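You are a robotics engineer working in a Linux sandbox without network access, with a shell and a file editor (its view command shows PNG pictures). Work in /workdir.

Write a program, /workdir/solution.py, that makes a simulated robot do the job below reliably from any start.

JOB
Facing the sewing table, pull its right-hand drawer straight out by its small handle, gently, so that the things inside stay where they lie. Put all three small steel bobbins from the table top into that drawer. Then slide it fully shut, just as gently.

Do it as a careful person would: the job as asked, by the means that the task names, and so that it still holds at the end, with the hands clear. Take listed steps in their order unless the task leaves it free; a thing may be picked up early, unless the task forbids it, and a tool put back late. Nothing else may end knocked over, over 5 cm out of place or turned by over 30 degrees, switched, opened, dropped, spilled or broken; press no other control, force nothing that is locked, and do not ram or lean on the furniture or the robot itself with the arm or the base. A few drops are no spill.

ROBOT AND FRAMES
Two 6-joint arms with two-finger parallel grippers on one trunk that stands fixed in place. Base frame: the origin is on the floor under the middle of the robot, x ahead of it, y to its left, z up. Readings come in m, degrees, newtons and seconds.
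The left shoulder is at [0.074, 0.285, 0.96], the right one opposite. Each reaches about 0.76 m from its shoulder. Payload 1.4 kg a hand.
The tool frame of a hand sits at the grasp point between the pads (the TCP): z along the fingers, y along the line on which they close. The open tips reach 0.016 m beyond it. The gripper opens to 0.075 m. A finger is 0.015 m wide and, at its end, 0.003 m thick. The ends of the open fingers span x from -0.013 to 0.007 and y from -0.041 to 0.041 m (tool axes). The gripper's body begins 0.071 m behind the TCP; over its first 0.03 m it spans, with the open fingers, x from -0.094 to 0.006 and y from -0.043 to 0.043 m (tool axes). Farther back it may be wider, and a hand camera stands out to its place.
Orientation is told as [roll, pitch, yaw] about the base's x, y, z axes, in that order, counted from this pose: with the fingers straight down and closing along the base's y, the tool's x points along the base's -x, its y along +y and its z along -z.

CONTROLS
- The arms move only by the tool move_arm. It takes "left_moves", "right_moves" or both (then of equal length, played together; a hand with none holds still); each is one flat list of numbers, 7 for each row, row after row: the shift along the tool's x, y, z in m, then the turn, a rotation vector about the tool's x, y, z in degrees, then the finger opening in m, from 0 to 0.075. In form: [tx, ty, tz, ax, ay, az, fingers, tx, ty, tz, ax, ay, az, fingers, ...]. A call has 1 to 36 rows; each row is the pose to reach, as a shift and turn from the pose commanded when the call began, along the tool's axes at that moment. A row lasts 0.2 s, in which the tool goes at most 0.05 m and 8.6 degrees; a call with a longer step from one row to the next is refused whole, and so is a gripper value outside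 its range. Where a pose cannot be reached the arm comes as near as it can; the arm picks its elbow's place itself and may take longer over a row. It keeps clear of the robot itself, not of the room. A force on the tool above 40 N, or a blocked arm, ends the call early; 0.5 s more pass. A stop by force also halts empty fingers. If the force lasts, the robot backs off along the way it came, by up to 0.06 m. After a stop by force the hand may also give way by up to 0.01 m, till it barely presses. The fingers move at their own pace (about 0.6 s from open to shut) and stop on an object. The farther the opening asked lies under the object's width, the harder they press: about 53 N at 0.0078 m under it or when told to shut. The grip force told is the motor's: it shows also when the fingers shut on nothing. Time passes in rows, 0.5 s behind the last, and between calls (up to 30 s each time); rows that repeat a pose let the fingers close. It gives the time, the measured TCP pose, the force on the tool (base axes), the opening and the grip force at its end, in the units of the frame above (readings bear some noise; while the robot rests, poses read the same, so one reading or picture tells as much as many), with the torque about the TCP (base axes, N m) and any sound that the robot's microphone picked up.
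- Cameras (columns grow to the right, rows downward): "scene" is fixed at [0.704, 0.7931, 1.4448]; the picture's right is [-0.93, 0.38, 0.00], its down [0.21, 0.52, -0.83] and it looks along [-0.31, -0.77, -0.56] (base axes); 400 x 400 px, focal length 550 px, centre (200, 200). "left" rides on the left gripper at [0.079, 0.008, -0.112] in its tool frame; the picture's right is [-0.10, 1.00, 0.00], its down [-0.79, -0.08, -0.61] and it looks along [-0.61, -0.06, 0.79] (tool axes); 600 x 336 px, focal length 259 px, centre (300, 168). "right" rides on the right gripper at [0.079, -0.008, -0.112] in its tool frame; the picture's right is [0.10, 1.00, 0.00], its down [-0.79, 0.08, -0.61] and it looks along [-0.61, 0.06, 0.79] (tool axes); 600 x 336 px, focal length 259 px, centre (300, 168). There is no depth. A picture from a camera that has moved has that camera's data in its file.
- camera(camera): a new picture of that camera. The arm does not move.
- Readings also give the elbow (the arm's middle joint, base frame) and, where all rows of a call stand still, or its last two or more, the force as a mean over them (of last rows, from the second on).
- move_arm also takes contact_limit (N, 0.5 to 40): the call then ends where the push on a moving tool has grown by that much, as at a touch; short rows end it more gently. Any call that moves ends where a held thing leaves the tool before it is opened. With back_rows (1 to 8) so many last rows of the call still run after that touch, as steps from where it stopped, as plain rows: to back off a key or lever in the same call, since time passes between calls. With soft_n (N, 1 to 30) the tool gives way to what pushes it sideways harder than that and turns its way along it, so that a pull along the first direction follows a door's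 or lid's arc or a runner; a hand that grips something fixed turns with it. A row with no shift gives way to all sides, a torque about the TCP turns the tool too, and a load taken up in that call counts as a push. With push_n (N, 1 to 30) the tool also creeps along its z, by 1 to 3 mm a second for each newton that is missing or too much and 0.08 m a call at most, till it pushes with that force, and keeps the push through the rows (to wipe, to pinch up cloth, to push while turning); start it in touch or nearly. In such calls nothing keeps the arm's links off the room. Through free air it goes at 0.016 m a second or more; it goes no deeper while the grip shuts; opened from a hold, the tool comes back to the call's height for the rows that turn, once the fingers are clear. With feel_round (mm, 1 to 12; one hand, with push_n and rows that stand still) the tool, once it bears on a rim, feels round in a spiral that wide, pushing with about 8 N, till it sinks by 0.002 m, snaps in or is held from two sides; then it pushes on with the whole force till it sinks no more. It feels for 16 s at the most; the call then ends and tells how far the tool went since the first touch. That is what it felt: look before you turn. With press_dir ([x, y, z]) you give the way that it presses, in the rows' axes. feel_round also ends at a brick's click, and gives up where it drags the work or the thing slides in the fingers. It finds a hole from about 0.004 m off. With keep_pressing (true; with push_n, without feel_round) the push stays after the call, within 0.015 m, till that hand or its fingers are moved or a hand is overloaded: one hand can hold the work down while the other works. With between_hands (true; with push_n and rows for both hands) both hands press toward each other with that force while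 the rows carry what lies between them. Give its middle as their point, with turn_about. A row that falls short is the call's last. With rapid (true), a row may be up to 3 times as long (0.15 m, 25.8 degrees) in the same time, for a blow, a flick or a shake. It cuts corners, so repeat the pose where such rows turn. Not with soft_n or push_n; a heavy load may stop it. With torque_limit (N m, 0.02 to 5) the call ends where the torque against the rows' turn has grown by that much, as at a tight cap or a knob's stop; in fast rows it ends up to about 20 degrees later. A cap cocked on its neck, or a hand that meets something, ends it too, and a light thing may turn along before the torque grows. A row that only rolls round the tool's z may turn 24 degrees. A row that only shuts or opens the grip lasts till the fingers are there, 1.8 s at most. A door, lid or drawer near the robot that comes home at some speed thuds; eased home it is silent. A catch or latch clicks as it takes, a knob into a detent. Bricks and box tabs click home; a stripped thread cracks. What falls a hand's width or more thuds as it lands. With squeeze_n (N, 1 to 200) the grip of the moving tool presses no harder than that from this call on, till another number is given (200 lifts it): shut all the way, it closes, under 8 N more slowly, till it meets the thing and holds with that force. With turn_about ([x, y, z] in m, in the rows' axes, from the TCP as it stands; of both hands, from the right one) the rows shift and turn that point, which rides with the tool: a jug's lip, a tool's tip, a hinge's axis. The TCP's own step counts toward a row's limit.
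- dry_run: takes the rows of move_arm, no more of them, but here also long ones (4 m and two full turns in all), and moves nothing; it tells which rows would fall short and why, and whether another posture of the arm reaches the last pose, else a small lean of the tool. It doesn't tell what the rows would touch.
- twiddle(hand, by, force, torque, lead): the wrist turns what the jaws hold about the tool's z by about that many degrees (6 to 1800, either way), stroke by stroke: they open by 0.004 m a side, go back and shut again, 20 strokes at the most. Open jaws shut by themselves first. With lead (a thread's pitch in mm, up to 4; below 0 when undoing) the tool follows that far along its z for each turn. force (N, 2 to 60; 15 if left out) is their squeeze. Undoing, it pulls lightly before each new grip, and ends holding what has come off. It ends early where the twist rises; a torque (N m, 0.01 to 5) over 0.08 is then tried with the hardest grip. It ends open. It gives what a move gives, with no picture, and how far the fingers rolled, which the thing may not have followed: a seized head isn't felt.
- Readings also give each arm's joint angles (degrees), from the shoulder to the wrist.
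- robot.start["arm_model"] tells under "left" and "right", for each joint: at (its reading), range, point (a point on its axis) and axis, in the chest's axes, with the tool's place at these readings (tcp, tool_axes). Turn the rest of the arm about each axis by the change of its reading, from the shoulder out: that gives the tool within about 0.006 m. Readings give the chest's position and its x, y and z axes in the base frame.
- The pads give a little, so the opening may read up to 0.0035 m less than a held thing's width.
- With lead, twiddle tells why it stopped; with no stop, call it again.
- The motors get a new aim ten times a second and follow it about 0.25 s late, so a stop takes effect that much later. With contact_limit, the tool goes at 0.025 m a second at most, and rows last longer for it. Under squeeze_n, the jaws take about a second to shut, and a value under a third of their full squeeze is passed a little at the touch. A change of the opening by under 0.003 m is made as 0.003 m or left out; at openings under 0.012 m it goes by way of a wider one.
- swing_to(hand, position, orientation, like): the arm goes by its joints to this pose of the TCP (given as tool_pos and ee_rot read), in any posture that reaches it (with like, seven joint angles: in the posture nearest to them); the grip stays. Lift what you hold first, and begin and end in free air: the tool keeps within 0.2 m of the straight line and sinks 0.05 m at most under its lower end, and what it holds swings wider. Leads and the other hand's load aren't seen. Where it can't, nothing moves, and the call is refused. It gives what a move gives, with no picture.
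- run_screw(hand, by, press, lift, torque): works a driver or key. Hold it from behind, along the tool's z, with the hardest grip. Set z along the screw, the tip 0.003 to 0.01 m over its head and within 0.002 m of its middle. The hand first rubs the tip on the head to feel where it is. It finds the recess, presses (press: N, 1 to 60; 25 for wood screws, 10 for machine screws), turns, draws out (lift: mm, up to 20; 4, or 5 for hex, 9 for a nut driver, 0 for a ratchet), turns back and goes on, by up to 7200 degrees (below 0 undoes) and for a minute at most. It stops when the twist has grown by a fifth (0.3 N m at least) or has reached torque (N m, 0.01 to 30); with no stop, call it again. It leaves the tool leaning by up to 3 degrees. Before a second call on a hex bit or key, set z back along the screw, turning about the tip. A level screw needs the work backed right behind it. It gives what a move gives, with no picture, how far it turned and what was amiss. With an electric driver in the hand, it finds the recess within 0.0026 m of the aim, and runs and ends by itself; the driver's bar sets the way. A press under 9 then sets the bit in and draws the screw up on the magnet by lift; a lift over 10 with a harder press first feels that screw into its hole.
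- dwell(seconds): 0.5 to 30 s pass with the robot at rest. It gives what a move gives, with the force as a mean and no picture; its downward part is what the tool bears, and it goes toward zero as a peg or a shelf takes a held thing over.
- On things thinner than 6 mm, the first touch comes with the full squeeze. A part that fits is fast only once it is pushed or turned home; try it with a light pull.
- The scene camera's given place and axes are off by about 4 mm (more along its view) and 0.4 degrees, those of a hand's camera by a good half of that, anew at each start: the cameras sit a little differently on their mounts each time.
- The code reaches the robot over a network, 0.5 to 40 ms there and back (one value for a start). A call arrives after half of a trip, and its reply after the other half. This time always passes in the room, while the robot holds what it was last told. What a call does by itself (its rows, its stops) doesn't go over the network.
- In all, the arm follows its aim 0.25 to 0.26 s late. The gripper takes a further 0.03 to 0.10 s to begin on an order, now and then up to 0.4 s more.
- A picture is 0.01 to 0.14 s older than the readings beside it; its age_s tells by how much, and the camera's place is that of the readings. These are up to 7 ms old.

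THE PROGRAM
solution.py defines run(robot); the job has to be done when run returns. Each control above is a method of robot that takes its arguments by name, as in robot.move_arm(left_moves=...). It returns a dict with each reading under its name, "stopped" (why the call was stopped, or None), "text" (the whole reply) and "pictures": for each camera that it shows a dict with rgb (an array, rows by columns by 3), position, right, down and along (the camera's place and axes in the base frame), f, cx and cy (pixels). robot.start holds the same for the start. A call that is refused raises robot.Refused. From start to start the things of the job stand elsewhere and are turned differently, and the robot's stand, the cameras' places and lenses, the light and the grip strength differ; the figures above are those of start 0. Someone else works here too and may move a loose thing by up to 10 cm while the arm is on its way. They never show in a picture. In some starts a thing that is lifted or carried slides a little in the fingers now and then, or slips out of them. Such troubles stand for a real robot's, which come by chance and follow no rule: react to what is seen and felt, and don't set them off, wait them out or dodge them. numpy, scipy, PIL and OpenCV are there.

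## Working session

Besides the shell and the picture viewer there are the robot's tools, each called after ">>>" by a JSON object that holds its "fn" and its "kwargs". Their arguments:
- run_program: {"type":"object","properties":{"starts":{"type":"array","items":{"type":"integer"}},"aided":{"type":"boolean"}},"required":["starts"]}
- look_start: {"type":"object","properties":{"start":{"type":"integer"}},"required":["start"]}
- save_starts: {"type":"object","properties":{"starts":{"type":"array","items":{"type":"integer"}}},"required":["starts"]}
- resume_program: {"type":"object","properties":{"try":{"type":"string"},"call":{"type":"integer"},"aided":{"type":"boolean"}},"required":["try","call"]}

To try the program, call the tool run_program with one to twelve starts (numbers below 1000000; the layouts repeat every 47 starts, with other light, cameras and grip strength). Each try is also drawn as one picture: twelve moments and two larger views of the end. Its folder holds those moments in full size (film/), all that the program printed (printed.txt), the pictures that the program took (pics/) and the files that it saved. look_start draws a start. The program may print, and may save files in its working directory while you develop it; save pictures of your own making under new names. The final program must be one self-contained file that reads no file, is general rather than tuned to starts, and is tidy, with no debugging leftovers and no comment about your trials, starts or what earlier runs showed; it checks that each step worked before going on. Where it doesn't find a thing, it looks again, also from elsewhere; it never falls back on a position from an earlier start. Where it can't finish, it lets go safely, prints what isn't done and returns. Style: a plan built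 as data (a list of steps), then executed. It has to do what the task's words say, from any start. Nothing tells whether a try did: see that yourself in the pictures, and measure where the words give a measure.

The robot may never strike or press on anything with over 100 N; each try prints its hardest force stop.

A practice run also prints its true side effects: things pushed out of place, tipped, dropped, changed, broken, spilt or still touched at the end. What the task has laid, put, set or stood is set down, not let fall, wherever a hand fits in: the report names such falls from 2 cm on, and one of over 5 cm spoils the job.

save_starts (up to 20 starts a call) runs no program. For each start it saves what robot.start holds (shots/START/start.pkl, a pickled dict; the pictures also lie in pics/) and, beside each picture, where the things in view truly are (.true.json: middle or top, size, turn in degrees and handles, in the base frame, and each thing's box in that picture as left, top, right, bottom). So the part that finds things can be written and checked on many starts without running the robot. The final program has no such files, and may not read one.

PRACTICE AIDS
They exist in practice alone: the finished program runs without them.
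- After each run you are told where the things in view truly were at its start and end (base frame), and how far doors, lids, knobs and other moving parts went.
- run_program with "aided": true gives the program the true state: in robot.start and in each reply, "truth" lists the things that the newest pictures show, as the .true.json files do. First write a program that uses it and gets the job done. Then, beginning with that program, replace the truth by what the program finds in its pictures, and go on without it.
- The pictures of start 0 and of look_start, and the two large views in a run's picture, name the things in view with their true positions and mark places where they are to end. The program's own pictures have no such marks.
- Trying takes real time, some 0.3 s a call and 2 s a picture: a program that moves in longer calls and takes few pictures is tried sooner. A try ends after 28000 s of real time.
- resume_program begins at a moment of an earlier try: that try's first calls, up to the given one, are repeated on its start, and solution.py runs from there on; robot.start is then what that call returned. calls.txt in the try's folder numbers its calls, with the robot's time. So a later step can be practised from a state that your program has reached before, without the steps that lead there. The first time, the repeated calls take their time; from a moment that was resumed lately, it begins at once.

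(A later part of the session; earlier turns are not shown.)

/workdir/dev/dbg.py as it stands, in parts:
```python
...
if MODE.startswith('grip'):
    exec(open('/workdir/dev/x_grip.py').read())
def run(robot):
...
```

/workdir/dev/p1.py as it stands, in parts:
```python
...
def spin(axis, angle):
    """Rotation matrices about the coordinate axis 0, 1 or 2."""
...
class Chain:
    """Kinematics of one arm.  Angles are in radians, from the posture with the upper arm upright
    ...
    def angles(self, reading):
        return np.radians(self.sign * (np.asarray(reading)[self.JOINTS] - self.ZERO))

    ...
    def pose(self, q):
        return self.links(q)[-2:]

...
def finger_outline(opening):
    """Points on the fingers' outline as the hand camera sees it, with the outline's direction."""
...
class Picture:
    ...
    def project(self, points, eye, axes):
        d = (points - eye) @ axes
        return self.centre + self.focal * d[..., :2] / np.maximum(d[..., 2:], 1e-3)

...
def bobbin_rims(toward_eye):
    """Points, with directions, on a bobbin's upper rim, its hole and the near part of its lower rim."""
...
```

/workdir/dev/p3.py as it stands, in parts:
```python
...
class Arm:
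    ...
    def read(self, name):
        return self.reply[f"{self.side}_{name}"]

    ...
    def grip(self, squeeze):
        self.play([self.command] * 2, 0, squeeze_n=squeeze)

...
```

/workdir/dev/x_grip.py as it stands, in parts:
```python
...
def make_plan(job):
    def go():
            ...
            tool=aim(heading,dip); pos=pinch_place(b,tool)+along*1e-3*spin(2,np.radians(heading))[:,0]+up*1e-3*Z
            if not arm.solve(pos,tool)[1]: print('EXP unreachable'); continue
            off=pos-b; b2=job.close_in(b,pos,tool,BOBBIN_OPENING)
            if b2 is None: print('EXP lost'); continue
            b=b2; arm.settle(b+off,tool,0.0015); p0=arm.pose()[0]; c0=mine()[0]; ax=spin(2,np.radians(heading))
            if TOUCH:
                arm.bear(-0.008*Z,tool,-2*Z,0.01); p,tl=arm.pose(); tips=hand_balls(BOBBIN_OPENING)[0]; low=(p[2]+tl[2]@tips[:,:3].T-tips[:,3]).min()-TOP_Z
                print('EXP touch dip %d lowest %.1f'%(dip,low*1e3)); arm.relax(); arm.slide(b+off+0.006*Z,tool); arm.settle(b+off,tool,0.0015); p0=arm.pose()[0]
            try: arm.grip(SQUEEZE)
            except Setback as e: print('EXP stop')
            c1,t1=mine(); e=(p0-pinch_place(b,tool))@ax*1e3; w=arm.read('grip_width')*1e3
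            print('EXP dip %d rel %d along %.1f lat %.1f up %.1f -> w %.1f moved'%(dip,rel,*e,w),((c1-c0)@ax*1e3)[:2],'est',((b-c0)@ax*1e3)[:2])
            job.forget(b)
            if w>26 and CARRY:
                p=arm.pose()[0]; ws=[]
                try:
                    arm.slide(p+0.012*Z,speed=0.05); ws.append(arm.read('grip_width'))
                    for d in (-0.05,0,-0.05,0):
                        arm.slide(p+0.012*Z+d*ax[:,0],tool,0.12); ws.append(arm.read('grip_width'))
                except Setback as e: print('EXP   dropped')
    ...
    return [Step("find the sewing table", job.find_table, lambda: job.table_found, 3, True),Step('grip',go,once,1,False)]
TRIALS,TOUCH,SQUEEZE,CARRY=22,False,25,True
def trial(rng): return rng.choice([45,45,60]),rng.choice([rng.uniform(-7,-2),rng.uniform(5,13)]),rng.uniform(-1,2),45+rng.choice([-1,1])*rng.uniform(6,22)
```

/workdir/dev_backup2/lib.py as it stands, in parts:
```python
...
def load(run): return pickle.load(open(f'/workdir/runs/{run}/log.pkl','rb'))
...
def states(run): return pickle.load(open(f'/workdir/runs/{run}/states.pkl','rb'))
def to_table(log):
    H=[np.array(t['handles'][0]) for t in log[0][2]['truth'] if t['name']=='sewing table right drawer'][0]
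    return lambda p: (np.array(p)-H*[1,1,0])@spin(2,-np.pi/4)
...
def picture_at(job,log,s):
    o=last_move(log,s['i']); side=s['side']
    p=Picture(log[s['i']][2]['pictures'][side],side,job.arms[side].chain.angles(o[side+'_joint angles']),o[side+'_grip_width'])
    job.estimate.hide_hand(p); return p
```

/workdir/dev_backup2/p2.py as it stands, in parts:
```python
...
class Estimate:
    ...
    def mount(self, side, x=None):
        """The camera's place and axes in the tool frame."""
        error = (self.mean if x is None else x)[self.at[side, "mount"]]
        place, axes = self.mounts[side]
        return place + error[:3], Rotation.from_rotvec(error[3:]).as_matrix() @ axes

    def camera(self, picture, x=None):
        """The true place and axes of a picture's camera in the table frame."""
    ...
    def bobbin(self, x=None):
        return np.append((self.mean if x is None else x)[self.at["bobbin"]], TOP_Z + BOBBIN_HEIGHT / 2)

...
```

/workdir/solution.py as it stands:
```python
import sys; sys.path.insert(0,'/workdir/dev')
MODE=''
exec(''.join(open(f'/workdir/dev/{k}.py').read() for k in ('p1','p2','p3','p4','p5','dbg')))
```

>>> {"fn": "run_program", "kwargs": {"starts": [104,117,119,124,222,181,155], "aided": true}}

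```text
start 104: the program ran to its end; ended at 363 s after 174 calls; force stops 0; side effects: none; picture: runs/022_start104/film.png
truly, at the start (base frame, m): sewing table right drawer middle [0.787, -0.211, 0.651], slid to 0.0 (shut 0.0, open 0.34); bobbin middle [0.537, -0.31, 0.757], turned 151.0 degrees; bobbin middle [0.622, -0.392, 0.757], turned 175.0 degrees; bobbin middle [0.747, -0.386, 0.757], turned 32.0 degrees; stone tray middle [0.332, -0.587, 0.862], turned -135.0 degrees; pin cushion middle [0.672, -0.431, 0.77]; rough stone middle [0.258, -0.619, 0.863], turned 64.0 degrees; rough stone middle [0.3, -0.661, 0.863], turned -176.0 degrees; sewing machine power switch middle [0.817, -0.301, 0.844], slid to -0.0 (shut 0.0, open 0.012); sewing machine stitch dial middle [0.829, -0.278, 0.96], turned to 0.0 degrees (shut 0.0, open 180.0)
truly, at the end (base frame, m): sewing table right drawer middle [0.787, -0.211, 0.651], slid to -0.0 (shut 0.0, open 0.34); rough stone middle [0.364, -0.512, 0.865], turned 116.0 degrees; rough stone middle [0.406, -0.557, 0.864], turned -103.0 degrees; stone tray middle [0.332, -0.587, 0.862], turned -135.0 degrees; stone tumbler power switch middle [0.488, -0.679, 0.887], slid to -0.0 (shut 0.0, open 0.012); pin cushion middle [0.672, -0.431, 0.77]
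truly, parts that move: sewing table right drawer slides from 0 (shut) to 340 (open) mm: 0 at the start, 0 to 241.1 on the way, -0 at the end; sewing machine power switch slides from 0 (shut) to 12 (open) mm: -0 at the start, -0 to -0 on the way, -0 at the end; sewing machine stitch dial turns from 0 (shut) to 180 (open) degrees: 0 at the start, 0 to 0 on the way, 0 at the end; stone tumbler power switch slides from 0 (shut) to 12 (open) mm: -0 at the start, -0 to -0 on the way, -0 at the end; sewing machine hand wheel turns from 0 (shut) to 360 (open) degrees: -0 at the start, -0 to -0 on the way, -0 at the end
While trying to put bobbin 1 of 3 in: the bobbin is not in the fingers.
All steps are done.

start 117: the program ran to its end; ended at 300 s after 135 calls; force stops 0; side effects: none; picture: runs/022_start117/film.png
truly, at the start (base frame, m): sewing table right drawer middle [0.787, -0.14, 0.651], slid to 0.0 (shut 0.0, open 0.34); bobbin middle [0.584, -0.304, 0.757], turned 14.0 degrees; bobbin middle [0.762, -0.327, 0.757], turned -48.0 degrees; bobbin middle [0.607, -0.391, 0.757], turned -93.0 degrees; rough stone middle [0.364, -0.441, 0.865], turned 116.0 degrees; rough stone middle [0.31, -0.495, 0.863], turned 160.0 degrees; rough stone middle [0.406, -0.486, 0.864], turned -103.0 degrees; stone tray middle [0.332, -0.516, 0.862], turned -135.0 degrees; rough stone middle [0.353, -0.538, 0.864], turned 169.0 degrees
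truly, at the end (base frame, m): sewing table right drawer middle [0.787, -0.14, 0.651], slid to 0.0 (shut 0.0, open 0.34); rough stone middle [0.364, -0.441, 0.865], turned 116.0 degrees; rough stone middle [0.406, -0.486, 0.864], turned -103.0 degrees; stone tray middle [0.332, -0.516, 0.862], turned -135.0 degrees; stone tumbler power switch middle [0.488, -0.608, 0.887], slid to -0.0 (shut 0.0, open 0.012); pin cushion middle [0.672, -0.361, 0.77]
truly, parts that move: sewing table right drawer slides from 0 (shut) to 340 (open) mm: 0 at the start, 0 to 247.2 on the way, 0 at the end; stone tumbler power switch slides from 0 (shut) to 12 (open) mm: -0 at the start, -0 to -0 on the way, -0 at the end; stone tumbler lid turns from 0 (shut) to 95 (open) degrees: -0 at the start, -0 to -0 on the way, -0 at the end; sewing machine power switch slides from 0 (shut) to 12 (open) mm: -0 at the start, -0 to -0 on the way, -0 at the end; sewing machine stitch dial turns from 0 (shut) to 180 (open) degrees: 0 at the start, 0 to 0 on the way, 0 at the end; sewing machine hand wheel turns from 0 (shut) to 360 (open) degrees: -0 at the start, -0 to -0 on the way, -0 at the end; sewing machine winder switch slides from 0 (shut) to 12 (open) mm: 0 at the start, 0 to 0 on the way, 0 at the end; sewing machine needle bar slides from 0 (shut) to 12 (open) mm: 0.2 at the start, 0.2 to 0.2 on the way, 0.2 at the end
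All steps are done.

start 119: the program ran to its end; ended at 259 s after 122 calls; force stops 0; side effects: none; picture: runs/022_start119/film.png
truly, at the start (base frame, m): sewing table right drawer middle [0.787, -0.14, 0.651], slid to 0.0 (shut 0.0, open 0.34); bobbin middle [0.757, -0.269, 0.757], turned 20.0 degrees; bobbin middle [0.641, -0.086, 0.757], turned -49.0 degrees; bobbin middle [0.581, -0.132, 0.757], turned -22.0 degrees; rough stone middle [0.364, -0.441, 0.865], turned 116.0 degrees; stone tray middle [0.332, -0.516, 0.862], turned -135.0 degrees; pin cushion middle [0.672, -0.361, 0.77]
truly, at the end (base frame, m): sewing table right drawer middle [0.787, -0.14, 0.651], slid to 0.0 (shut 0.0, open 0.34); rough stone middle [0.364, -0.441, 0.865], turned 116.0 degrees; rough stone middle [0.406, -0.486, 0.864], turned -103.0 degrees; stone tray middle [0.332, -0.516, 0.862], turned -135.0 degrees; rough stone middle [0.353, -0.538, 0.864], turned 169.0 degrees; rough stone middle [0.3, -0.591, 0.863], turned -176.0 degrees; stone tumbler power switch middle [0.488, -0.608, 0.887], slid to -0.0 (shut 0.0, open 0.012); pin cushion middle [0.672, -0.361, 0.77]; pot saucer middle [0.148, -0.643, 0.862], turned 135.0 degrees; stone tumbler lid middle [0.52, -0.718, 1.025], turned to -0.0 degrees (shut 0.0, open 95.0)
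truly, parts that move: sewing table right drawer slides from 0 (shut) to 340 (open) mm: 0 at the start, 0 to 244.9 on the way, 0 at the end; stone tumbler lid turns from 0 (shut) to 95 (open) degrees: -0 at the start, -0 to -0 on the way, -0 at the end; stone tumbler power switch slides from 0 (shut) to 12 (open) mm: -0 at the start, -0 to -0 on the way, -0 at the end; sewing machine power switch slides from 0 (shut) to 12 (open) mm: -0 at the start, -0 to -0 on the way, -0 at the end; sewing machine stitch dial turns from 0 (shut) to 180 (open) degrees: 0 at the start, 0 to 0 on the way, 0 at the end; sewing machine hand wheel turns from 0 (shut) to 360 (open) degrees: -0 at the start, -0 to -0 on the way, -0 at the end; sewing machine winder switch slides from 0 (shut) to 12 (open) mm: 0 at the start, 0 to 0 on the way, 0 at the end; sewing machine run switch slides from 0 (shut) to 12 (open) mm: -0 at the start, -0 to -0 on the way, -0 at the end
All steps are done.

start 124: the program ran to its end; ended at 259 s after 122 calls; force stops 0; side effects: none; picture: runs/022_start124/film.png
truly, at the start (base frame, m): sewing table right drawer middle [0.787, -0.14, 0.651], slid to 0.0 (shut 0.0, open 0.34); bobbin middle [0.75, -0.257, 0.757], turned 121.0 degrees; bobbin middle [0.654, -0.204, 0.757], turned -11.0 degrees; bobbin middle [0.686, -0.24, 0.757], turned -137.0 degrees; rough stone middle [0.364, -0.441, 0.865], turned 116.0 degrees; rough stone middle [0.406, -0.486, 0.864], turned -103.0 degrees; stone tray middle [0.332, -0.516, 0.862], turned -135.0 degrees; rough stone middle [0.353, -0.538, 0.864], turned 169.0 degrees; rough stone middle [0.3, -0.591, 0.863], turned -176.0 degrees; pin cushion middle [0.672, -0.361, 0.77];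 stone tumbler power switch middle [0.488, -0.608, 0.887], slid to -0.0 (shut 0.0, open 0.012)
truly, at the end (base frame, m): sewing table right drawer middle [0.787, -0.14, 0.651], slid to 0.0 (shut 0.0, open 0.34); rough stone middle [0.364, -0.441, 0.865], turned 116.0 degrees; rough stone middle [0.406, -0.486, 0.864], turned -103.0 degrees; stone tray middle [0.332, -0.516, 0.862], turned -135.0 degrees; rough stone middle [0.353, -0.538, 0.864], turned 169.0 degrees; rough stone middle [0.3, -0.591, 0.863], turned -176.0 degrees; stone tumbler power switch middle [0.488, -0.608, 0.887], slid to -0.0 (shut 0.0, open 0.012); pin cushion middle [0.672, -0.361, 0.77]
truly, parts that move: sewing table right drawer slides from 0 (shut) to 340 (open) mm: 0 at the start, 0 to 248.5 on the way, 0 at the end; stone tumbler power switch slides from 0 (shut) to 12 (open) mm: -0 at the start, -0 to -0 on the way, -0 at the end; sewing machine power switch slides from 0 (shut) to 12 (open) mm: -0 at the start, -0 to -0 on the way, -0 at the end; sewing machine stitch dial turns from 0 (shut) to 180 (open) degrees: 0 at the start, 0 to 0 on the way, 0 at the end; sewing machine hand wheel turns from 0 (shut) to 360 (open) degrees: -0 at the start, -0 to -0 on the way, -0 at the end; sewing machine winder switch slides from 0 (shut) to 12 (open) mm: 0 at the start, 0 to 0 on the way, 0 at the end; sewing machine needle bar slides from 0 (shut) to 12 (open) mm: 0.2 at the start, 0.2 to 0.2 on the way, 0.2 at the end; stone tumbler lid turns from 0 (shut) to 95 (open) degrees: -0 at the start, -0 to -0 on the way, -0 at the end
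All steps are done.

start 222: the program ran to its end; ended at 341 s after 154 calls; force stops 0; side effects: none; picture: runs/022_start222/film.png
truly, at the start (base frame, m): sewing table right drawer middle [0.787, -0.14, 0.651], slid to 0.0 (shut 0.0, open 0.34); bobbin middle [0.713, -0.315, 0.757], turned 1.0 degrees; bobbin middle [0.791, -0.297, 0.757], turned 93.0 degrees; bobbin middle [0.54, -0.232, 0.757], turned -21.0 degrees; rough stone middle [0.364, -0.441, 0.865], turned 116.0 degrees; rough stone middle [0.406, -0.486, 0.864], turned -103.0 degrees; rough stone middle [0.31, -0.495, 0.863], turned 160.0 degrees; stone tray middle [0.332, -0.516, 0.862], turned -135.0 degrees; rough stone middle [0.353, -0.538, 0.864], turned 169.0 degrees; rough stone middle [0.258, -0.548, 0.863], turned 64.0 degrees; pin cushion middle [0.672, -0.361, 0.77]; sewing machine power switch middle [0.817, -0.23, 0.844], slid to -0.0 (shut 0.0, open 0.012); sewing machine stitch dial middle [0.829, -0.207, 0.96], turned to 0.0 degrees (shut 0.0, open 180.0); sewing machine hand wheel middle [0.831, -0.314, 0.98], turned to -0.0 degrees (shut 0.0, open 360.0)
truly, at the end (base frame, m): sewing table right drawer middle [0.787, -0.14, 0.651], slid to 0.0 (shut 0.0, open 0.34); rough stone middle [0.364, -0.441, 0.865], turned 116.0 degrees; rough stone middle [0.406, -0.486, 0.864], turned -103.0 degrees; rough stone middle [0.31, -0.495, 0.863], turned 160.0 degrees; stone tray middle [0.332, -0.516, 0.862], turned -135.0 degrees; rough stone middle [0.353, -0.538, 0.864], turned 169.0 degrees; rough stone middle [0.258, -0.548, 0.863], turned 64.0 degrees; stone tumbler power switch middle [0.488, -0.608, 0.887], slid to -0.0 (shut 0.0, open 0.012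); pin cushion middle [0.672, -0.361, 0.77]
truly, parts that move: sewing table right drawer slides from 0 (shut) to 340 (open) mm: 0 at the start, 0 to 250.2 on the way, 0 at the end; sewing machine power switch slides from 0 (shut) to 12 (open) mm: -0 at the start, -0 to -0 on the way, -0 at the end; sewing machine stitch dial turns from 0 (shut) to 180 (open) degrees: 0 at the start, 0 to 0 on the way, 0 at the end; sewing machine hand wheel turns from 0 (shut) to 360 (open) degrees: -0 at the start, -0 to -0 on the way, -0 at the end; stone tumbler lid turns from 0 (shut) to 95 (open) degrees: -0 at the start, -0 to -0 on the way, -0 at the end; stone tumbler power switch slides from 0 (shut) to 12 (open) mm: -0 at the start, -0 to -0 on the way, -0 at the end; sewing machine winder switch slides from 0 (shut) to 12 (open) mm: 0 at the start, 0 to 0 on the way, 0 at the end; sewing machine needle bar slides from 0 (shut) to 12 (open) mm: 0.2 at the start, 0.2 to 0.2 on the way, 0.2 at the end
All steps are done.

start 181: the program ran to its end; ended at 293 s after 137 calls; force stops 0; side effects: none; picture: runs/022_start181/film.png
truly, at the start (base frame, m): sewing table right drawer middle [0.787, -0.211, 0.651], slid to 0.0 (shut 0.0, open 0.34); bobbin middle [0.761, -0.417, 0.757], turned 41.0 degrees; bobbin middle [0.709, -0.23, 0.757], turned 32.0 degrees; bobbin middle [0.532, -0.267, 0.757], turned -152.0 degrees; rough stone middle [0.364, -0.512, 0.865], turned 116.0 degrees; rough stone middle [0.31, -0.566, 0.863], turned 160.0 degrees; rough stone middle [0.406, -0.557, 0.864], turned -103.0 degrees; stone tray middle [0.332, -0.587, 0.862], turned -135.0 degrees; rough stone middle [0.353, -0.608, 0.864], turned 169.0 degrees
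truly, at the end (base frame, m): sewing table right drawer middle [0.787, -0.211, 0.651], slid to -0.0 (shut 0.0, open 0.34); rough stone middle [0.364, -0.512, 0.865], turned 116.0 degrees; rough stone middle [0.406, -0.557, 0.864], turned -103.0 degrees; rough stone middle [0.31, -0.566, 0.863], turned 160.0 degrees; stone tray middle [0.332, -0.587, 0.862], turned -135.0 degrees; rough stone middle [0.353, -0.608, 0.864], turned 169.0 degrees; pin cushion middle [0.672, -0.431, 0.77]
truly, parts that move: sewing table right drawer slides from 0 (shut) to 340 (open) mm: 0 at the start, 0 to 247.7 on the way, -0 at the end; stone tumbler power switch slides from 0 (shut) to 12 (open) mm: -0 at the start, -0 to -0 on the way, -0 at the end; sewing machine power switch slides from 0 (shut) to 12 (open) mm: -0 at the start, -0 to -0 on the way, -0 at the end; sewing machine stitch dial turns from 0 (shut) to 180 (open) degrees: 0 at the start, 0 to 0 on the way, 0 at the end; sewing machine hand wheel turns from 0 (shut) to 360 (open) degrees: -0 at the start, -0 to -0 on the way, -0 at the end; sewing machine winder switch slides from 0 (shut) to 12 (open) mm: 0 at the start, 0 to 0 on the way, 0 at the end; sewing machine run switch slides from 0 (shut) to 12 (open) mm: -0 at the start, -0 to -0 on the way, -0 at the end; sewing machine needle bar slides from 0 (shut) to 12 (open) mm: 0.2 at the start, 0.2 to 0.2 on the way, 0.2 at the end
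While trying to put bobbin 1 of 3 in: the right arm was stopped (stopped in row 1 (right hand): the held thing left the tool; the commanded pose is now the measured one).
All steps are done.

start 155: the program ran to its end; ended at 265 s after 127 calls; force stops 0; side effects: none; picture: runs/022_start155/film.png
truly, at the start (base frame, m): sewing table right drawer middle [0.752, -0.246, 0.651], slid to 0.0 (shut 0.0, open 0.34); bobbin middle [0.72, -0.305, 0.757], turned 43.0 degrees; bobbin middle [0.598, -0.228, 0.757], turned 24.0 degrees; bobbin middle [0.46, -0.34, 0.757], turned -85.0 degrees; rough stone middle [0.328, -0.547, 0.865], turned 116.0 degrees; rough stone middle [0.371, -0.592, 0.864], turned -103.0 degrees; rough stone middle [0.275, -0.601, 0.863], turned 160.0 degrees; stone tray middle [0.297, -0.622, 0.862], turned -135.0 degrees; rough stone middle [0.318, -0.644, 0.864], turned 169.0 degrees; rough stone middle [0.222, -0.654, 0.863], turned 64.0 degrees; pin cushion middle [0.636, -0.467, 0.77]
truly, at the end (base frame, m): sewing table right drawer middle [0.752, -0.246, 0.651], slid to -0.0 (shut 0.0, open 0.34); rough stone middle [0.328, -0.547, 0.865], turned 116.0 degrees; rough stone middle [0.371, -0.592, 0.864], turned -103.0 degrees; rough stone middle [0.275, -0.601, 0.863], turned 160.0 degrees; stone tray middle [0.297, -0.622, 0.862], turned -135.0 degrees; rough stone middle [0.318, -0.644, 0.864], turned 169.0 degrees; rough stone middle [0.222, -0.654, 0.863], turned 64.0 degrees; pin cushion middle [0.636, -0.467, 0.77]; sewing machine stitch dial middle [0.794, -0.313, 0.96], turned to 0.0 degrees (shut 0.0, open 180.0)
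truly, parts that move: sewing table right drawer slides from 0 (shut) to 340 (open) mm: 0 at the start, 0 to 245 on the way, -0 at the end; sewing machine stitch dial turns from 0 (shut) to 180 (open) degrees: 0 at the start, 0 to 0 on the way, 0 at the end; sewing machine power switch slides from 0 (shut) to 12 (open) mm: -0 at the start, -0 to -0 on the way, -0 at the end; sewing machine hand wheel turns from 0 (shut) to 360 (open) degrees: -0 at the start, -0 to -0 on the way, -0 at the end; stone tumbler lid turns from 0 (shut) to 95 (open) degrees: -0 at the start, -0 to -0 on the way, -0 at the end; sewing machine needle bar slides from 0 (shut) to 12 (open) mm: 0.2 at the start, 0.2 to 0.2 on the way, 0.2 at the end; sewing machine run switch slides from 0 (shut) to 12 (open) mm: -0 at the start, -0 to -0 on the way, -0 at the end; sewing machine presser foot slides from 0 (shut) to 14 (open) mm: 0.1 at the start, 0.1 to 0.1 on the way, 0.1 at the end
All steps are done.
```

```bash
cd /workdir; for s in 104 181; do echo == $s; grep -B7 -A4 "^While" runs/022_start$s/trace.txt | grep -v " table " | cut -c1-170; done
for d in runs/022_*; do echo $d $(grep "true" $d/trace.txt | tail -1 | cut -c1-120) $(grep "grip 25" $d/trace.txt | awk '{print $4}' | xargs) thuds $(grep -c "^note.*thud" $d/trace.txt); done
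```

```text
== 104
#37 slide right [ 126.  -155.4  790.7] err [-1.6  3.  -0.4] F [-2.6 -3.4  1.5] w 42.0 
#38  bobbin 0.58 [ 130.5 -151. ] [ 129.6 -151.4]
#38   true [ 132.9 -157.   757. ] [ 219.2 -244.7  757. ] [ 303.3 -152.   757. ]
#39 slide right [ 128.  -153.   769.1] err [-1.3 -0.  -2.1] F [0.1 1.2 1.9] w 42.0 
#40 slide right [ 128.  -153.   769.1] err [ 0.4 -0.7 -0.9] F [-0.4  0.5  0.2] w 42.0 
#41 grip 25 0.0 33.1 [ 128.9 -154.2  767.2] dip 69
While trying to put bobbin 1 of 3 in: the bobbin is not in the fingers.
#43 spread 0.042 0.0423 [ 128.  -153.8  768. ]
#44 slide right [ 117.9 -163.9  846.7] err [-1.3 -0.5 -2.4] F [ 5.1  5.1 -0.4] w 42.3 
#45  top [ 145. -115.] [ 300. -148.] [ 216. -240.] in cu [ 280. -234.]
== 181
#31  bobbin 0.38 [  69. -220.] [  68.  -220.8]
#31   true [ 335.2 -164.   757. ] [166.2 -68.6 757. ] [  67.2 -219.9  757. ]
#32 slide right [  65.2 -223.5  790.6] err [-1.3  0.5 -1. ] F [ 0.4 -0.8  1.6] w 42.0 
#33  bobbin 0.42 [  68.  -220.8] [  67.8 -221.3]
#33   true [ 335.2 -164.   757. ] [166.2 -68.6 757. ] [  67.2 -219.9  757. ]
#34 slide right [  66.3 -222.8  768.7] err [ 0.6 -1.2 -0.6] F [-1.1 -0.4  1.9] w 42.0 
While trying to put bobbin 1 of 3 in: the right arm was stopped (stopped in row 1 (right hand): the held thing left the tool; the commanded pose is now the measured one).
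#37 spread 0.042 0.0425 [  66.8 -224.1  767.7]
#38 slide right [  62.3 -228.4  847.4] err [-0.7  0.5 -0.6] F [ 5.2  5.4 -2.2] w 42.5 
#39  top [167. -69.] [  68. -220.] [ 333. -164.] in cu [ 284. -236.]
runs/022_start104 #115 true [-74.2 -62.9 645. ] [ -77.1 -157.7 645. ] [-94.8 -0. 643. ] 0.0 0.0299 0.0296 0.0293 thuds 0
runs/022_start117 #98 true [ -67.9 -138.6 644. ] [-87.7 -17. 644. ] [-65.1 -73.5 644. ] 0.0213 0.0214 0.0298 thuds 0
runs/022_start119 #89 true [-115.3 -53. 645. ] [-67.2 -36.1 645. ] [ -68.6 -130.8 644. ] 0.03 0.0215 0.0215 thuds 0
runs/022_start124 #90 true [-87.7 -15.6 644. ] [ -67.9 -151.3 644. ] [-48.1 -59.4 645. ] 0.0213 0.0294 0.0217 thuds 0
runs/022_start155 #92 true [-71.4 -12. 643. ] [-71.4 -77.1 644. ] [-101.8 -144.2 645. ] 0.0218 0.0215 0.0218 thuds 0
runs/022_start181 #103 true [-75. -1.4 643. ] [-73.5 -60.8 645. ] [ -76.4 -140. 644. ] 0.0215 0.0215 0.0215 thuds 0
runs/022_start222 #120 true [-72.1 -53.7 645. ] [-123. -14.1 644. ] [ -75. -142.8 644. ] 0.0295 0.021 0.0213 thuds 0
```

```bash
cd /workdir/dev; python - <<'E'
from lib import *
for run,idx in (('022_start104',(38,39,40,41)),('022_start181',(34,35,36,37))):
    log=load(run); T=to_table(log); print(run)
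    for i in idx:
        n,k,o=log[i]
        print(i,n,{a:b for a,b in k.items() if 'moves' not in a},'t',o.get('time'),'w',o.get('right_grip_width'),'f',o.get('right_gripper_force'),o['stopped'],[(T(t['centre'])*1e3,t['yaw']) for t in o.get('truth',[]) if t['name']=='bobbin' and T(t['centre'])[0]<.15])
E
```

```text
022_start104
38 camera {'camera': 'right'} t None w None f None None [(array([ 132.94, -156.98,  757.  ]), 149.0)]
39 move_arm {} t 94.2 w 0.042 f 0.0 None [(array([ 132.94, -156.98,  757.  ]), 149.0)]
40 move_arm {} t 95.7 w 0.042 f 0.1 None [(array([ 132.94, -156.98,  757.  ]), 149.0)]
41 move_arm {'squeeze_n': 25} t 98.5 w 0.0 f 33.1 None [(array([ 147.08, -120.21,  757.  ]), 143.0)]
022_start181
34 move_arm {} t 84.1 w 0.042 f 0.0 None [(array([  67.18, -219.91,  757.  ]), -152.0)]
35 move_arm {'squeeze_n': 25} t 85.3 w 0.0215 f 24.8 stopped in row 1 (right hand): the held thing left the tool; the commanded pose is now the measured one [(array([  67.18, -219.91,  757.  ]), 179.0)]
36 move_arm {} t 86.6 w 0.0215 f 24.5 None [(array([  67.18, -219.91,  757.  ]), 179.0)]
37 move_arm {} t 87.7 w 0.0425 f 0.1 None [(array([  67.18, -219.91,  757.  ]), 179.0)]
```

```bash
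cd /workdir/dev; sed -n 1,45p ../runs/022_start104/trace.txt | cut -c1-150 | grep -v "bear\|true" | tail -22; cat > t_ov.py <<'E'
from lib import *
ims=[]
for arg in sys.argv[1:]:
    run,i=arg.split(':'); i=int(i); log=load(run); S=states(run); job=Job(types.SimpleNamespace(start=log[0][2])); e=job.estimate
    s=[s for s in S if s['i']==i][0]; e.mean,e.cov=s['mean'].copy(),s['cov'].copy(); p=picture_at(job,log,s)
    im=cv2.resize(np.uint8(p.rgb),None,fx=3,fy=3,interpolation=cv2.INTER_CUBIC)
    def dots(px,c):
        for x,y in px: cv2.circle(im,(int((x+.5)*3),int((y+.5)*3)),1,c,-1)
    dots(p.project(finger_outline(p.opening)[:,:3],*e.mount(p.side)),(0,255,0))
    eye,ax=e.camera(p); dots(p.project(e.bobbin()+bobbin_rims(eye-e.bobbin())[:,:3],eye,ax),(255,0,0))
    ims.append(im[0:560,560:1240]); print(run,'mount',e[p.side,'mount']*1e3,'sd',np.sqrt(np.diag(e.cov))[e.at[p.side,'mount']]*1e3)
cv2.imwrite('/tmp/ov.png',np.hstack(ims)[...,::-1])
E
python t_ov.py 022_start104:38 019_start123:54
```

```text
#28  table right (76, 44) dr 245.5 place [630.9 -64.  -45. ]
#28  top [ 102. -244.] [ 218. -242.] [ 302. -150.] in cu [ 280. -238.]
#29 spread 0.042 0.042 [  75.9 -274.6  945.3]
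#30 slide right [  97.1 -248.9  828.5] err [ 0.7  0.6 -1.4] F [-2.6 -4.2  0.8] w 42.0 
#31  table right (75, 9) dr 245.5 place [632.4 -62.6 -44.8]
#31  bobbin 0.26 [ 102. -244.] [ 102. -244.]
#31  top [ 218. -245.] [ 302. -150.] in cu [ 280. -240.]
#32 slide right [  72.5 -276.7  947. ] err [-2.8 -0.6 -2. ] F [ 4.2  0.8 -0.6] w 75.1 
#33  table right (68, 54) dr 245.5 place [632.3 -62.6 -44.8]
#33  top [ 133. -154.] [ 218. -242.] [ 303. -151.] in cu [ 282. -240.]
#34 spread 0.042 0.042 [  69.3 -274.6  945.4]
#35 slide right [ 123.6 -163.4  828.1] err [-0.1 -2.1 -2.9] F [-5.2 -7.8  0.5] w 42.0 
#36  table right (31, 14) dr 245.5 place [632.4 -62.4 -44.9]
#36  bobbin 0.51 [ 133. -154.] [ 130.5 -151. ]
#37 slide right [ 126.  -155.4  790.7] err [-1.6  3.  -0.4] F [-2.6 -3.4  1.5] w 42.0 
#38  table right (21, 12) dr 245.5 place [633.1 -61.7 -44.8]
#38  bobbin 0.58 [ 130.5 -151. ] [ 129.6 -151.4]
#39 slide right [ 128.  -153.   769.1] err [-1.3 -0.  -2.1] F [0.1 1.2 1.9] w 42.0 
#40 slide right [ 128.  -153.   769.1] err [ 0.4 -0.7 -0.9] F [-0.4  0.5  0.2] w 42.0 
#41 grip 25 0.0 33.1 [ 128.9 -154.2  767.2] dip 69
While trying to put bobbin 1 of 3 in: the bobbin is not in the fingers.
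#43 spread 0.042 0.0423 [ 128.  -153.8  768. ]
022_start104 mount [-0.02 -1.62 -0.36  0.18 -0.53  1.26] sd [0.45 0.58 0.95 3.36 3.55 3.75]
019_start123 mount [ 3.22 -1.42  1.2   1.53  0.79  0.57] sd [0.46 0.59 0.97 3.32 3.54 3.76]
```

View /tmp/ov.png

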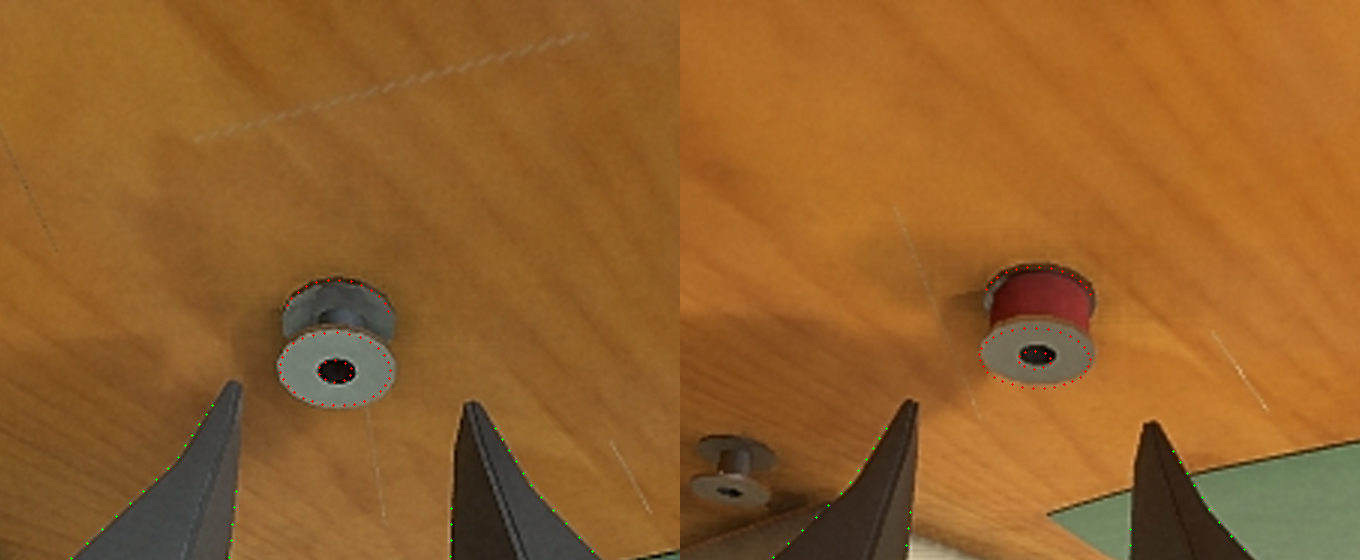

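```bash
cd /workdir/dev; cat > t_ev.py <<'E'
from lib import *
# every closing on a bobbin in the aided full runs
rows=[]
for run in sorted(glob.glob('/workdir/runs/0*')):
    run=os.path.basename(run)
    if run[:3] not in sys.argv[1:]: continue
    log=load(run); T=to_table(log); ch=Chain(log[0][2],'right'); prev=log[0][2]; w0=.075
    for i,(n,k,o) in enumerate(log):
        if n!='move_arm': continue
        m=k.get('right_moves')
        if m and m[-1]==0 and w0>.035 and o['right_tool_pos'][2]>.74 and o['right_tool_pos'][2]<.79:
            p,R=ch.pose(ch.angles(o['right_joint angles'])); R=spin(2,np.pi/4)@R; h=np.degrees(np.arctan2(R[1,2]-R[1,0],R[0,2]-R[0,0])); ax=spin(2,np.radians(h))
            B0=[t for t in prev['truth'] if t['name']=='bobbin']; B1=[t for t in o['truth'] if t['name']=='bobbin']
            if B0 and len(B0)==len(B1):
                j=np.argmin([np.linalg.norm(t['centre']-p) for t in B0]); d=(T(B1[j]['centre'])-T(B0[j]['centre']))@ax*1e3
                rows.append((run,i,np.degrees(np.arcsin(-R[2,2])),(B0[j]['yaw']+45-h)%90,B1[j]['yaw']-B0[j]['yaw'],d,o['right_grip_width']*1e3,o['time']-prev['time'],(np.array(o['right_tool_pos'])-prev['right_tool_pos'])[2]*1e3,bool(o['stopped'])))
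        prev=o; w0=o['right_grip_width']
print(len(rows))
for r in sorted(rows,key=lambda r:abs(r[3]-45)):
    if abs(r[3]-45)<22 or np.linalg.norm(r[5])>6 or r[-1]: print('%s #%d dip %.0f rel %.0f dyaw %.0f moved %s w %.1f dt %.1f dz %.1f %s'%(r[0][:3]+r[0][9:],*r[1:5],np.round(r[5][:2]),*r[6:]))
E
python t_ev.py 018 019 022
```

```text
72
01895 #55 dip 53 rel 45 dyaw 0 moved [ 1. -1.] w 29.6 dt 1.7 dz -0.4 False
01860 #45 dip 76 rel 45 dyaw 1 moved [-0. -2.] w 29.7 dt 1.1 dz -0.2 False
019110 #73 dip 43 rel 45 dyaw 0 moved [0. 0.] w 30.3 dt 2.5 dz -2.1 False
01872 #40 dip 68 rel 46 dyaw 1 moved [-0.  2.] w 30.0 dt 1.2 dz -1.2 False
022119 #43 dip 68 rel 46 dyaw 0 moved [-1.  3.] w 30.0 dt 1.7 dz 2.8 False
019142 #63 dip 50 rel 46 dyaw 0 moved [0. 0.] w 30.4 dt 1.7 dz 0.0 False
01860 #63 dip 46 rel 46 dyaw 0 moved [ 1. -0.] w 29.5 dt 1.1 dz -0.9 False
019107 #55 dip 46 rel 46 dyaw 0 moved [-0. -1.] w 30.4 dt 1.7 dz -0.4 False
019120 #75 dip 42 rel 47 dyaw 0 moved [-0. -1.] w 30.4 dt 1.7 dz 0.1 False
022117 #89 dip 52 rel 47 dyaw 0 moved [0. 1.] w 29.8 dt 1.5 dz 0.8 False
019107 #37 dip 64 rel 48 dyaw 0 moved [0. 0.] w 30.4 dt 1.7 dz -0.6 False
01873 #39 dip 55 rel 41 dyaw 0 moved [ 1. -2.] w 29.7 dt 1.6 dz 1.2 False
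022104 #55 dip 65 rel 39 dyaw -1 moved [-0. -3.] w 29.9 dt 1.6 dz -0.3 False
022104 #74 dip 60 rel 52 dyaw 0 moved [ 2. -0.] w 29.6 dt 1.6 dz -1.1 False
01873 #72 dip 42 rel 54 dyaw 0 moved [0. 0.] w 29.1 dt 1.1 dz 0.1 False
01895 #96 dip 41 rel 54 dyaw 33 moved [9. 1.] w 21.1 dt 1.2 dz -0.2 False
01877 #44 dip 53 rel 35 dyaw -1 moved [-1. -4.] w 29.1 dt 1.1 dz 1.2 False
022124 #58 dip 52 rel 35 dyaw -1 moved [ 1. -3.] w 29.4 dt 1.6 dz 0.6 False
022104 #106 dip 59 rel 55 dyaw 0 moved [ 1. -1.] w 29.3 dt 1.6 dz 0.2 False
019123 #89 dip 41 rel 35 dyaw -1 moved [-0. -2.] w 30.0 dt 2.2 dz 0.0 False
022222 #40 dip 78 rel 57 dyaw 1 moved [-1.  0.] w 29.5 dt 1.5 dz 0.5 False
019120 #37 dip 54 rel 32 dyaw 0 moved [0. 2.] w 29.9 dt 1.7 dz 1.4 False
022104 #41 dip 68 rel 58 dyaw -6 moved [36. 15.] w 0.0 dt 2.8 dz -1.4 False
019142 #110 dip 53 rel 32 dyaw 0 moved [0. 1.] w 29.6 dt 1.7 dz 1.4 False
019123 #58 dip 60 rel 58 dyaw -225 moved [42.  5.] w 0.4 dt 3.3 dz 1.8 False
018175 #68 dip 61 rel 60 dyaw 1 moved [0. 2.] w 28.9 dt 1.1 dz 0.4 False
018175 #100 dip 44 rel 29 dyaw -29 moved [ 3. -1.] w 21.3 dt 1.6 dz -0.1 False
019111 #55 dip 79 rel 28 dyaw -23 moved [-3. -2.] w 21.6 dt 2.3 dz -2.6 False
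022181 #35 dip 81 rel 28 dyaw 331 moved [0. 0.] w 21.5 dt 1.2 dz -0.5 True
01895 #84 dip 47 rel 28 dyaw -63 moved [32. 11.] w 0.0 dt 1.2 dz 0.0 False
019108 #91 dip 44 rel 62 dyaw 25 moved [-0.  3.] w 22.0 dt 2.4 dz 0.1 True
022155 #83 dip 44 rel 63 dyaw 25 moved [-1. -0.] w 21.8 dt 2.1 dz 0.8 False
018175 #36 dip 77 rel 64 dyaw 27 moved [ 4. -0.] w 21.3 dt 1.1 dz -0.9 False
022181 #65 dip 45 rel 25 dyaw -25 moved [ 1. -2.] w 21.5 dt 1.9 dz 0.1 False
022117 #56 dip 64 rel 25 dyaw -28 moved [ 4. -1.] w 21.4 dt 1.9 dz -0.3 False
018134 #59 dip 47 rel 25 dyaw -24 moved [5. 1.] w 21.2 dt 1.1 dz 0.3 False
019108 #63 dip 72 rel 21 dyaw -24 moved [-1. -3.] w 21.6 dt 1.9 dz 0.2 True
022155 #65 dip 72 rel 21 dyaw -27 moved [ 9. -3.] w 21.5 dt 2.1 dz -0.7 False
01867 #37 dip 78 rel 69 dyaw 28 moved [ 7. -0.] w 20.9 dt 1.1 dz 0.0 False
019110 #55 dip 42 rel 71 dyaw -338 moved [ -3. -10.] w 21.7 dt 2.4 dz -0.7 False
019123 #38 dip 82 rel 19 dyaw -19 moved [ 6. -0.] w 21.8 dt 2.3 dz 0.3 False
01867 #74 dip 42 rel 84 dyaw 11 moved [ 2. -7.] w 21.1 dt 1.1 dz 0.2 False
```

```bash
cd /workdir; python - <<'E'
s=open('dev/x_grip.py').read()
s=s.replace("""            try: arm.grip(SQUEEZE)
            except Setback as e: print('EXP stop')
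""","""            how=HOW[n%len(HOW)]; ws=[]
            for sq in how:
                try: arm.grip(sq)
                except Setback as e: pass
                ws.append(round(arm.read('grip_width')*1e3,1))
""")
i=s.index("            print('EXP dip %d rel"); j=s.index("\n",i)
s=s[:i]+"            print('EXP' if rel else '#',how,'d%d r%d a%.0f'%(dip,abs(rel-45),e[0]),*ws,'mv %.0f'%((c1-c0)@ax*1e3)[0])"+s[j:]
s=s.replace("TRIALS,TOUCH,SQUEEZE,CARRY=22,False,25,True","TRIALS,TOUCH,HOW,CARRY=45,False,[(2,25),(25,),(200,)],False")
i=s.index("def trial(rng)")
s=s[:i]+"def trial(rng): return rng.choice([45,55,70]),0,0,45+rng.choice([-1,1])*rng.uniform(13,18)\n"
open('dev/x_grip.py','w').write(s)
E
sed -i "s/^MODE=.*/MODE='grip'/" solution.py
```

```text
(no output)
```

>>> {"fn": "run_program", "kwargs": {"starts": [169,179], "aided": true}}

```text
start 169: the program ran to its end; ended at 933 s after 603 calls; force stops 0; side effects: none; picture: runs/023_start169/film.png
truly, at the start (base frame, m): sewing table right drawer middle [0.752, -0.246, 0.651], slid to 0.0 (shut 0.0, open 0.34); bobbin middle [0.579, -0.223, 0.757], turned 39.0 degrees; bobbin middle [0.511, -0.245, 0.757], turned 64.0 degrees; bobbin middle [0.454, -0.363, 0.757], turned -139.0 degrees; rough stone middle [0.328, -0.547, 0.865], turned 116.0 degrees; rough stone middle [0.371, -0.592, 0.864], turned -103.0 degrees; rough stone middle [0.275, -0.601, 0.863], turned 160.0 degrees; stone tray middle [0.297, -0.622, 0.862], turned -135.0 degrees; rough stone middle [0.318, -0.644, 0.864], turned 169.0 degrees; rough stone middle [0.222, -0.654, 0.863], turned 64.0 degrees; pin cushion middle [0.636, -0.467, 0.77]
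truly, at the end (base frame, m): sewing table right drawer middle [0.752, -0.246, 0.651], slid to 0.0 (shut 0.0, open 0.34); bobbin middle [0.582, -0.349, 0.757], turned -35.0 degrees; bobbin middle [0.511, -0.245, 0.757], turned 64.0 degrees; bobbin middle [0.454, -0.363, 0.757], turned -139.0 degrees; pin cushion middle [0.636, -0.467, 0.77]; green patch middle [0.743, -0.153, 0.751], its own corners [[0.747, -0.045, 0.751], [0.639, -0.146, 0.751], [0.738, -0.256, 0.751], [0.845, -0.154, 0.751]], 100% lying open; rough stone middle [0.328, -0.547, 0.865], turned 116.0 degrees; sewing machine middle [0.955, -0.255, 0.922], turned -135.0 degrees; stone tray middle [0.297, -0.622, 0.862], turned -135.0 degrees; rough stone middle [0.318, -0.644, 0.864], turned 169.0 degrees; rough stone middle [0.275, -0.601, 0.863], turned 160.0 degrees; thread spool middle [0.912, -0.332, 1.066], turned 140.0 degrees
truly, parts that move: sewing table right drawer slides from 0 (shut) to 340 (open) mm: 0 at the start, 0 to 0 on the way, 0 at the end; sewing machine stitch dial turns from 0 (shut) to 180 (open) degrees: 0 at the start, 0 to 0 on the way, 0 at the end; sewing machine power switch slides from 0 (shut) to 12 (open) mm: -0 at the start, -0 to -0 on the way, -0 at the end; sewing machine hand wheel turns from 0 (shut) to 360 (open) degrees: -0 at the start, -0 to -0 on the way, -0 at the end; stone tumbler lid turns from 0 (shut) to 95 (open) degrees: -0 at the start, -0 to -0 on the way, -0 at the end
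EXP (25,) d55 r17 a1 21.5 mv 11
EXP (200,) d55 r16 a-2 28.4 mv 0
EXP (2, 25) d45 r16 a-0 29.0 28.7 mv 1
EXP (25,) d70 r17 a2 21.5 mv 17
EXP (2, 25) d70 r16 a0 29.4 28.4 mv 0
EXP (25,) d70 r16 a-0 9.6 mv 19
EXP (200,) d70 r16 a1 28.4 mv 1
EXP (2, 25) d45 r14 a-3 24.8 0.0 mv 23
EXP (25,) d70 r14 a3 29.0 mv 1
EXP (200,) d45 r14 a0 28.4 mv 1
EXP (2, 25) d55 r17 a1 29.4 28.4 mv 1
EXP (25,) d70 r16 a-0 28.7 mv 0
EXP (200,) d55 r16 a1 28.1 mv -0
EXP (2, 25) d55 r14 a0 29.4 28.7 mv 1
EXP (25,) d45 r15 a0 28.7 mv -0
EXP (200,) d70 r16 a-0 28.1 mv 0
EXP (2, 25) d45 r15 a1 28.4 28.1 mv -0
EXP (25,) d45 r13 a-0 29.4 mv 1
EXP (200,) d55 r14 a1 28.7 mv 3
EXP (2, 25) d45 r16 a-0 29.0 28.7 mv 0
EXP (25,) d55 r15 a1 28.7 mv 1
EXP (200,) d45 r13 a0 28.7 mv 0
EXP (2, 25) d45 r17 a0 29.0 21.8 mv 6
EXP (25,) d70 r13 a-2 29.0 mv 1
EXP (200,) d70 r16 a-1 21.5 mv 2
EXP (2, 25) d45 r16 a-1 29.4 28.4 mv -0
EXP (25,) d45 r15 a0 28.4 mv 0
EXP (200,) d55 r14 a0 28.4 mv 0
EXP (2, 25) d55 r15 a0 29.4 28.7 mv 1
EXP (25,) d45 r13 a0 29.0 mv 2
EXP (200,) d45 r13 a1 29.0 mv 1
EXP (2, 25) d45 r15 a0 29.4 28.7 mv -1
EXP (25,) d70 r13 a-1 28.7 mv 1
EXP (200,) d55 r16 a1 28.1 mv 4
EXP (2, 25) d45 r14 a1 29.7 29.0 mv 1
EXP (25,) d70 r17 a1 28.7 mv 1
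EXP (200,) d45 r13 a1 28.7 mv 0
EXP (2, 25) d55 r13 a1 29.7 29.0 mv 1
EXP (25,) d70 r16 a-1 28.7 mv 1
EXP (200,) d70 r14 a0 28.7 mv 1
EXP (2, 25) d55 r14 a-2 30.0 29.0 mv -1
EXP (25,) d45 r16 a-1 21.5 mv 8
EXP (200,) d70 r15 a-0 28.4 mv 1
All steps are done.

start 179: the program ran to its end; ended at 399 s after 248 calls; force stops 0; side effects: none; picture: runs/023_start179/film.png
truly, at the start (base frame, m): sewing table right drawer middle [0.752, -0.246, 0.651], slid to 0.0 (shut 0.0, open 0.34); bobbin middle [0.505, -0.32, 0.757], turned -50.0 degrees; bobbin middle [0.64, -0.265, 0.757], turned 58.0 degrees; bobbin middle [0.443, -0.346, 0.757], turned -115.0 degrees; rough stone middle [0.328, -0.547, 0.865], turned 116.0 degrees; rough stone middle [0.371, -0.592, 0.864], turned -103.0 degrees; rough stone middle [0.275, -0.601, 0.863], turned 160.0 degrees; stone tray middle [0.297, -0.622, 0.862], turned -135.0 degrees; rough stone middle [0.318, -0.644, 0.864], turned 169.0 degrees; pin cushion middle [0.636, -0.467, 0.77]; rough stone middle [0.222, -0.654, 0.863], turned 64.0 degrees; rough stone middle [0.265, -0.697, 0.863], turned -176.0 degrees; sewing machine power switch middle [0.781, -0.336, 0.844], slid to -0.0 (shut 0.0, open 0.012)
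truly, at the end (base frame, m): sewing table right drawer middle [0.752, -0.246, 0.651], slid to 0.0 (shut 0.0, open 0.34); bobbin middle [0.505, -0.32, 0.757], turned -50.0 degrees; bobbin middle [0.611, -0.23, 0.757], turned -13.0 degrees; bobbin middle [0.443, -0.346, 0.757], turned -115.0 degrees; green patch middle [0.743, -0.153, 0.751], its own corners [[0.747, -0.045, 0.751], [0.639, -0.146, 0.751], [0.738, -0.256, 0.751], [0.845, -0.154, 0.751]], 100% lying open; sewing machine power switch middle [0.781, -0.336, 0.844], slid to -0.0 (shut 0.0, open 0.012); pin cushion middle [0.636, -0.467, 0.77]; sewing machine stitch dial middle [0.794, -0.313, 0.96], turned to 0.0 degrees (shut 0.0, open 180.0); sewing machine hand wheel middle [0.796, -0.42, 0.98], turned to -0.0 degrees (shut 0.0, open 360.0); sewing machine middle [0.955, -0.255, 0.922], turned -135.0 degrees; rough stone middle [0.328, -0.547, 0.865], turned 116.0 degrees; rough stone middle [0.371, -0.592, 0.864], turned -103.0 degrees; thread spool middle [0.912, -0.332, 1.066], turned 140.0 degrees; striped patch middle [0.898, 0.003, 0.751], its own corners [[0.902, 0.11, 0.751], [0.795, 0.009, 0.751], [0.894, -0.1, 0.751], [1.001, 0.001, 0.751]], 100% lying open
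truly, parts that move: sewing table right drawer slides from 0 (shut) to 340 (open) mm: 0 at the start, 0 to 0 on the way, 0 at the end; sewing machine power switch slides from 0 (shut) to 12 (open) mm: -0 at the start, -0 to -0 on the way, -0 at the end; sewing machine stitch dial turns from 0 (shut) to 180 (open) degrees: 0 at the start, 0 to 0 on the way, 0 at the end; sewing machine hand wheel turns from 0 (shut) to 360 (open) degrees: -0 at the start, -0 to -0 on the way, -0 at the end; stone tumbler lid turns from 0 (shut) to 95 (open) degrees: -0 at the start, -0 to -0 on the way, -0 at the end; sewing machine run switch slides from 0 (shut) to 12 (open) mm: -0 at the start, -0 to -0 on the way, -0 at the end; sewing machine needle bar slides from 0 (shut) to 12 (open) mm: 0.2 at the start, 0.2 to 0.2 on the way, 0.2 at the end; sewing machine presser foot slides from 0 (shut) to 14 (open) mm: 0.1 at the start, 0.1 to 0.1 on the way, 0.1 at the end
EXP (25,) d70 r13 a-1 28.7 mv 0
EXP (200,) d55 r17 a-2 21.5 mv 6
EXP (2, 25) d45 r17 a-0 0.0 0.0 mv 0
EXP (200,) d45 r14 a0 28.4 mv -1
EXP (2, 25) d45 r13 a-0 29.7 29.0 mv -0
EXP (25,) d55 r14 a1 28.7 mv 0
EXP (200,) d55 r16 a1 28.4 mv 0
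EXP (2, 25) d70 r14 a1 29.4 29.0 mv -0
EXP (25,) d55 r15 a0 28.7 mv 0
EXP (200,) d45 r17 a1 21.1 mv 13
EXP (2, 25) d45 r13 a0 29.4 29.0 mv 0
EXP (25,) d55 r14 a-1 28.7 mv 1
EXP (200,) d45 r17 a-1 20.5 mv 15
EXP (2, 25) d70 r16 a0 29.4 28.7 mv 0
While trying to grip: the right arm was stopped (stopped in row 5 (right hand): the held thing left the tool; the commanded pose is now the measured one).
All steps are done.
```

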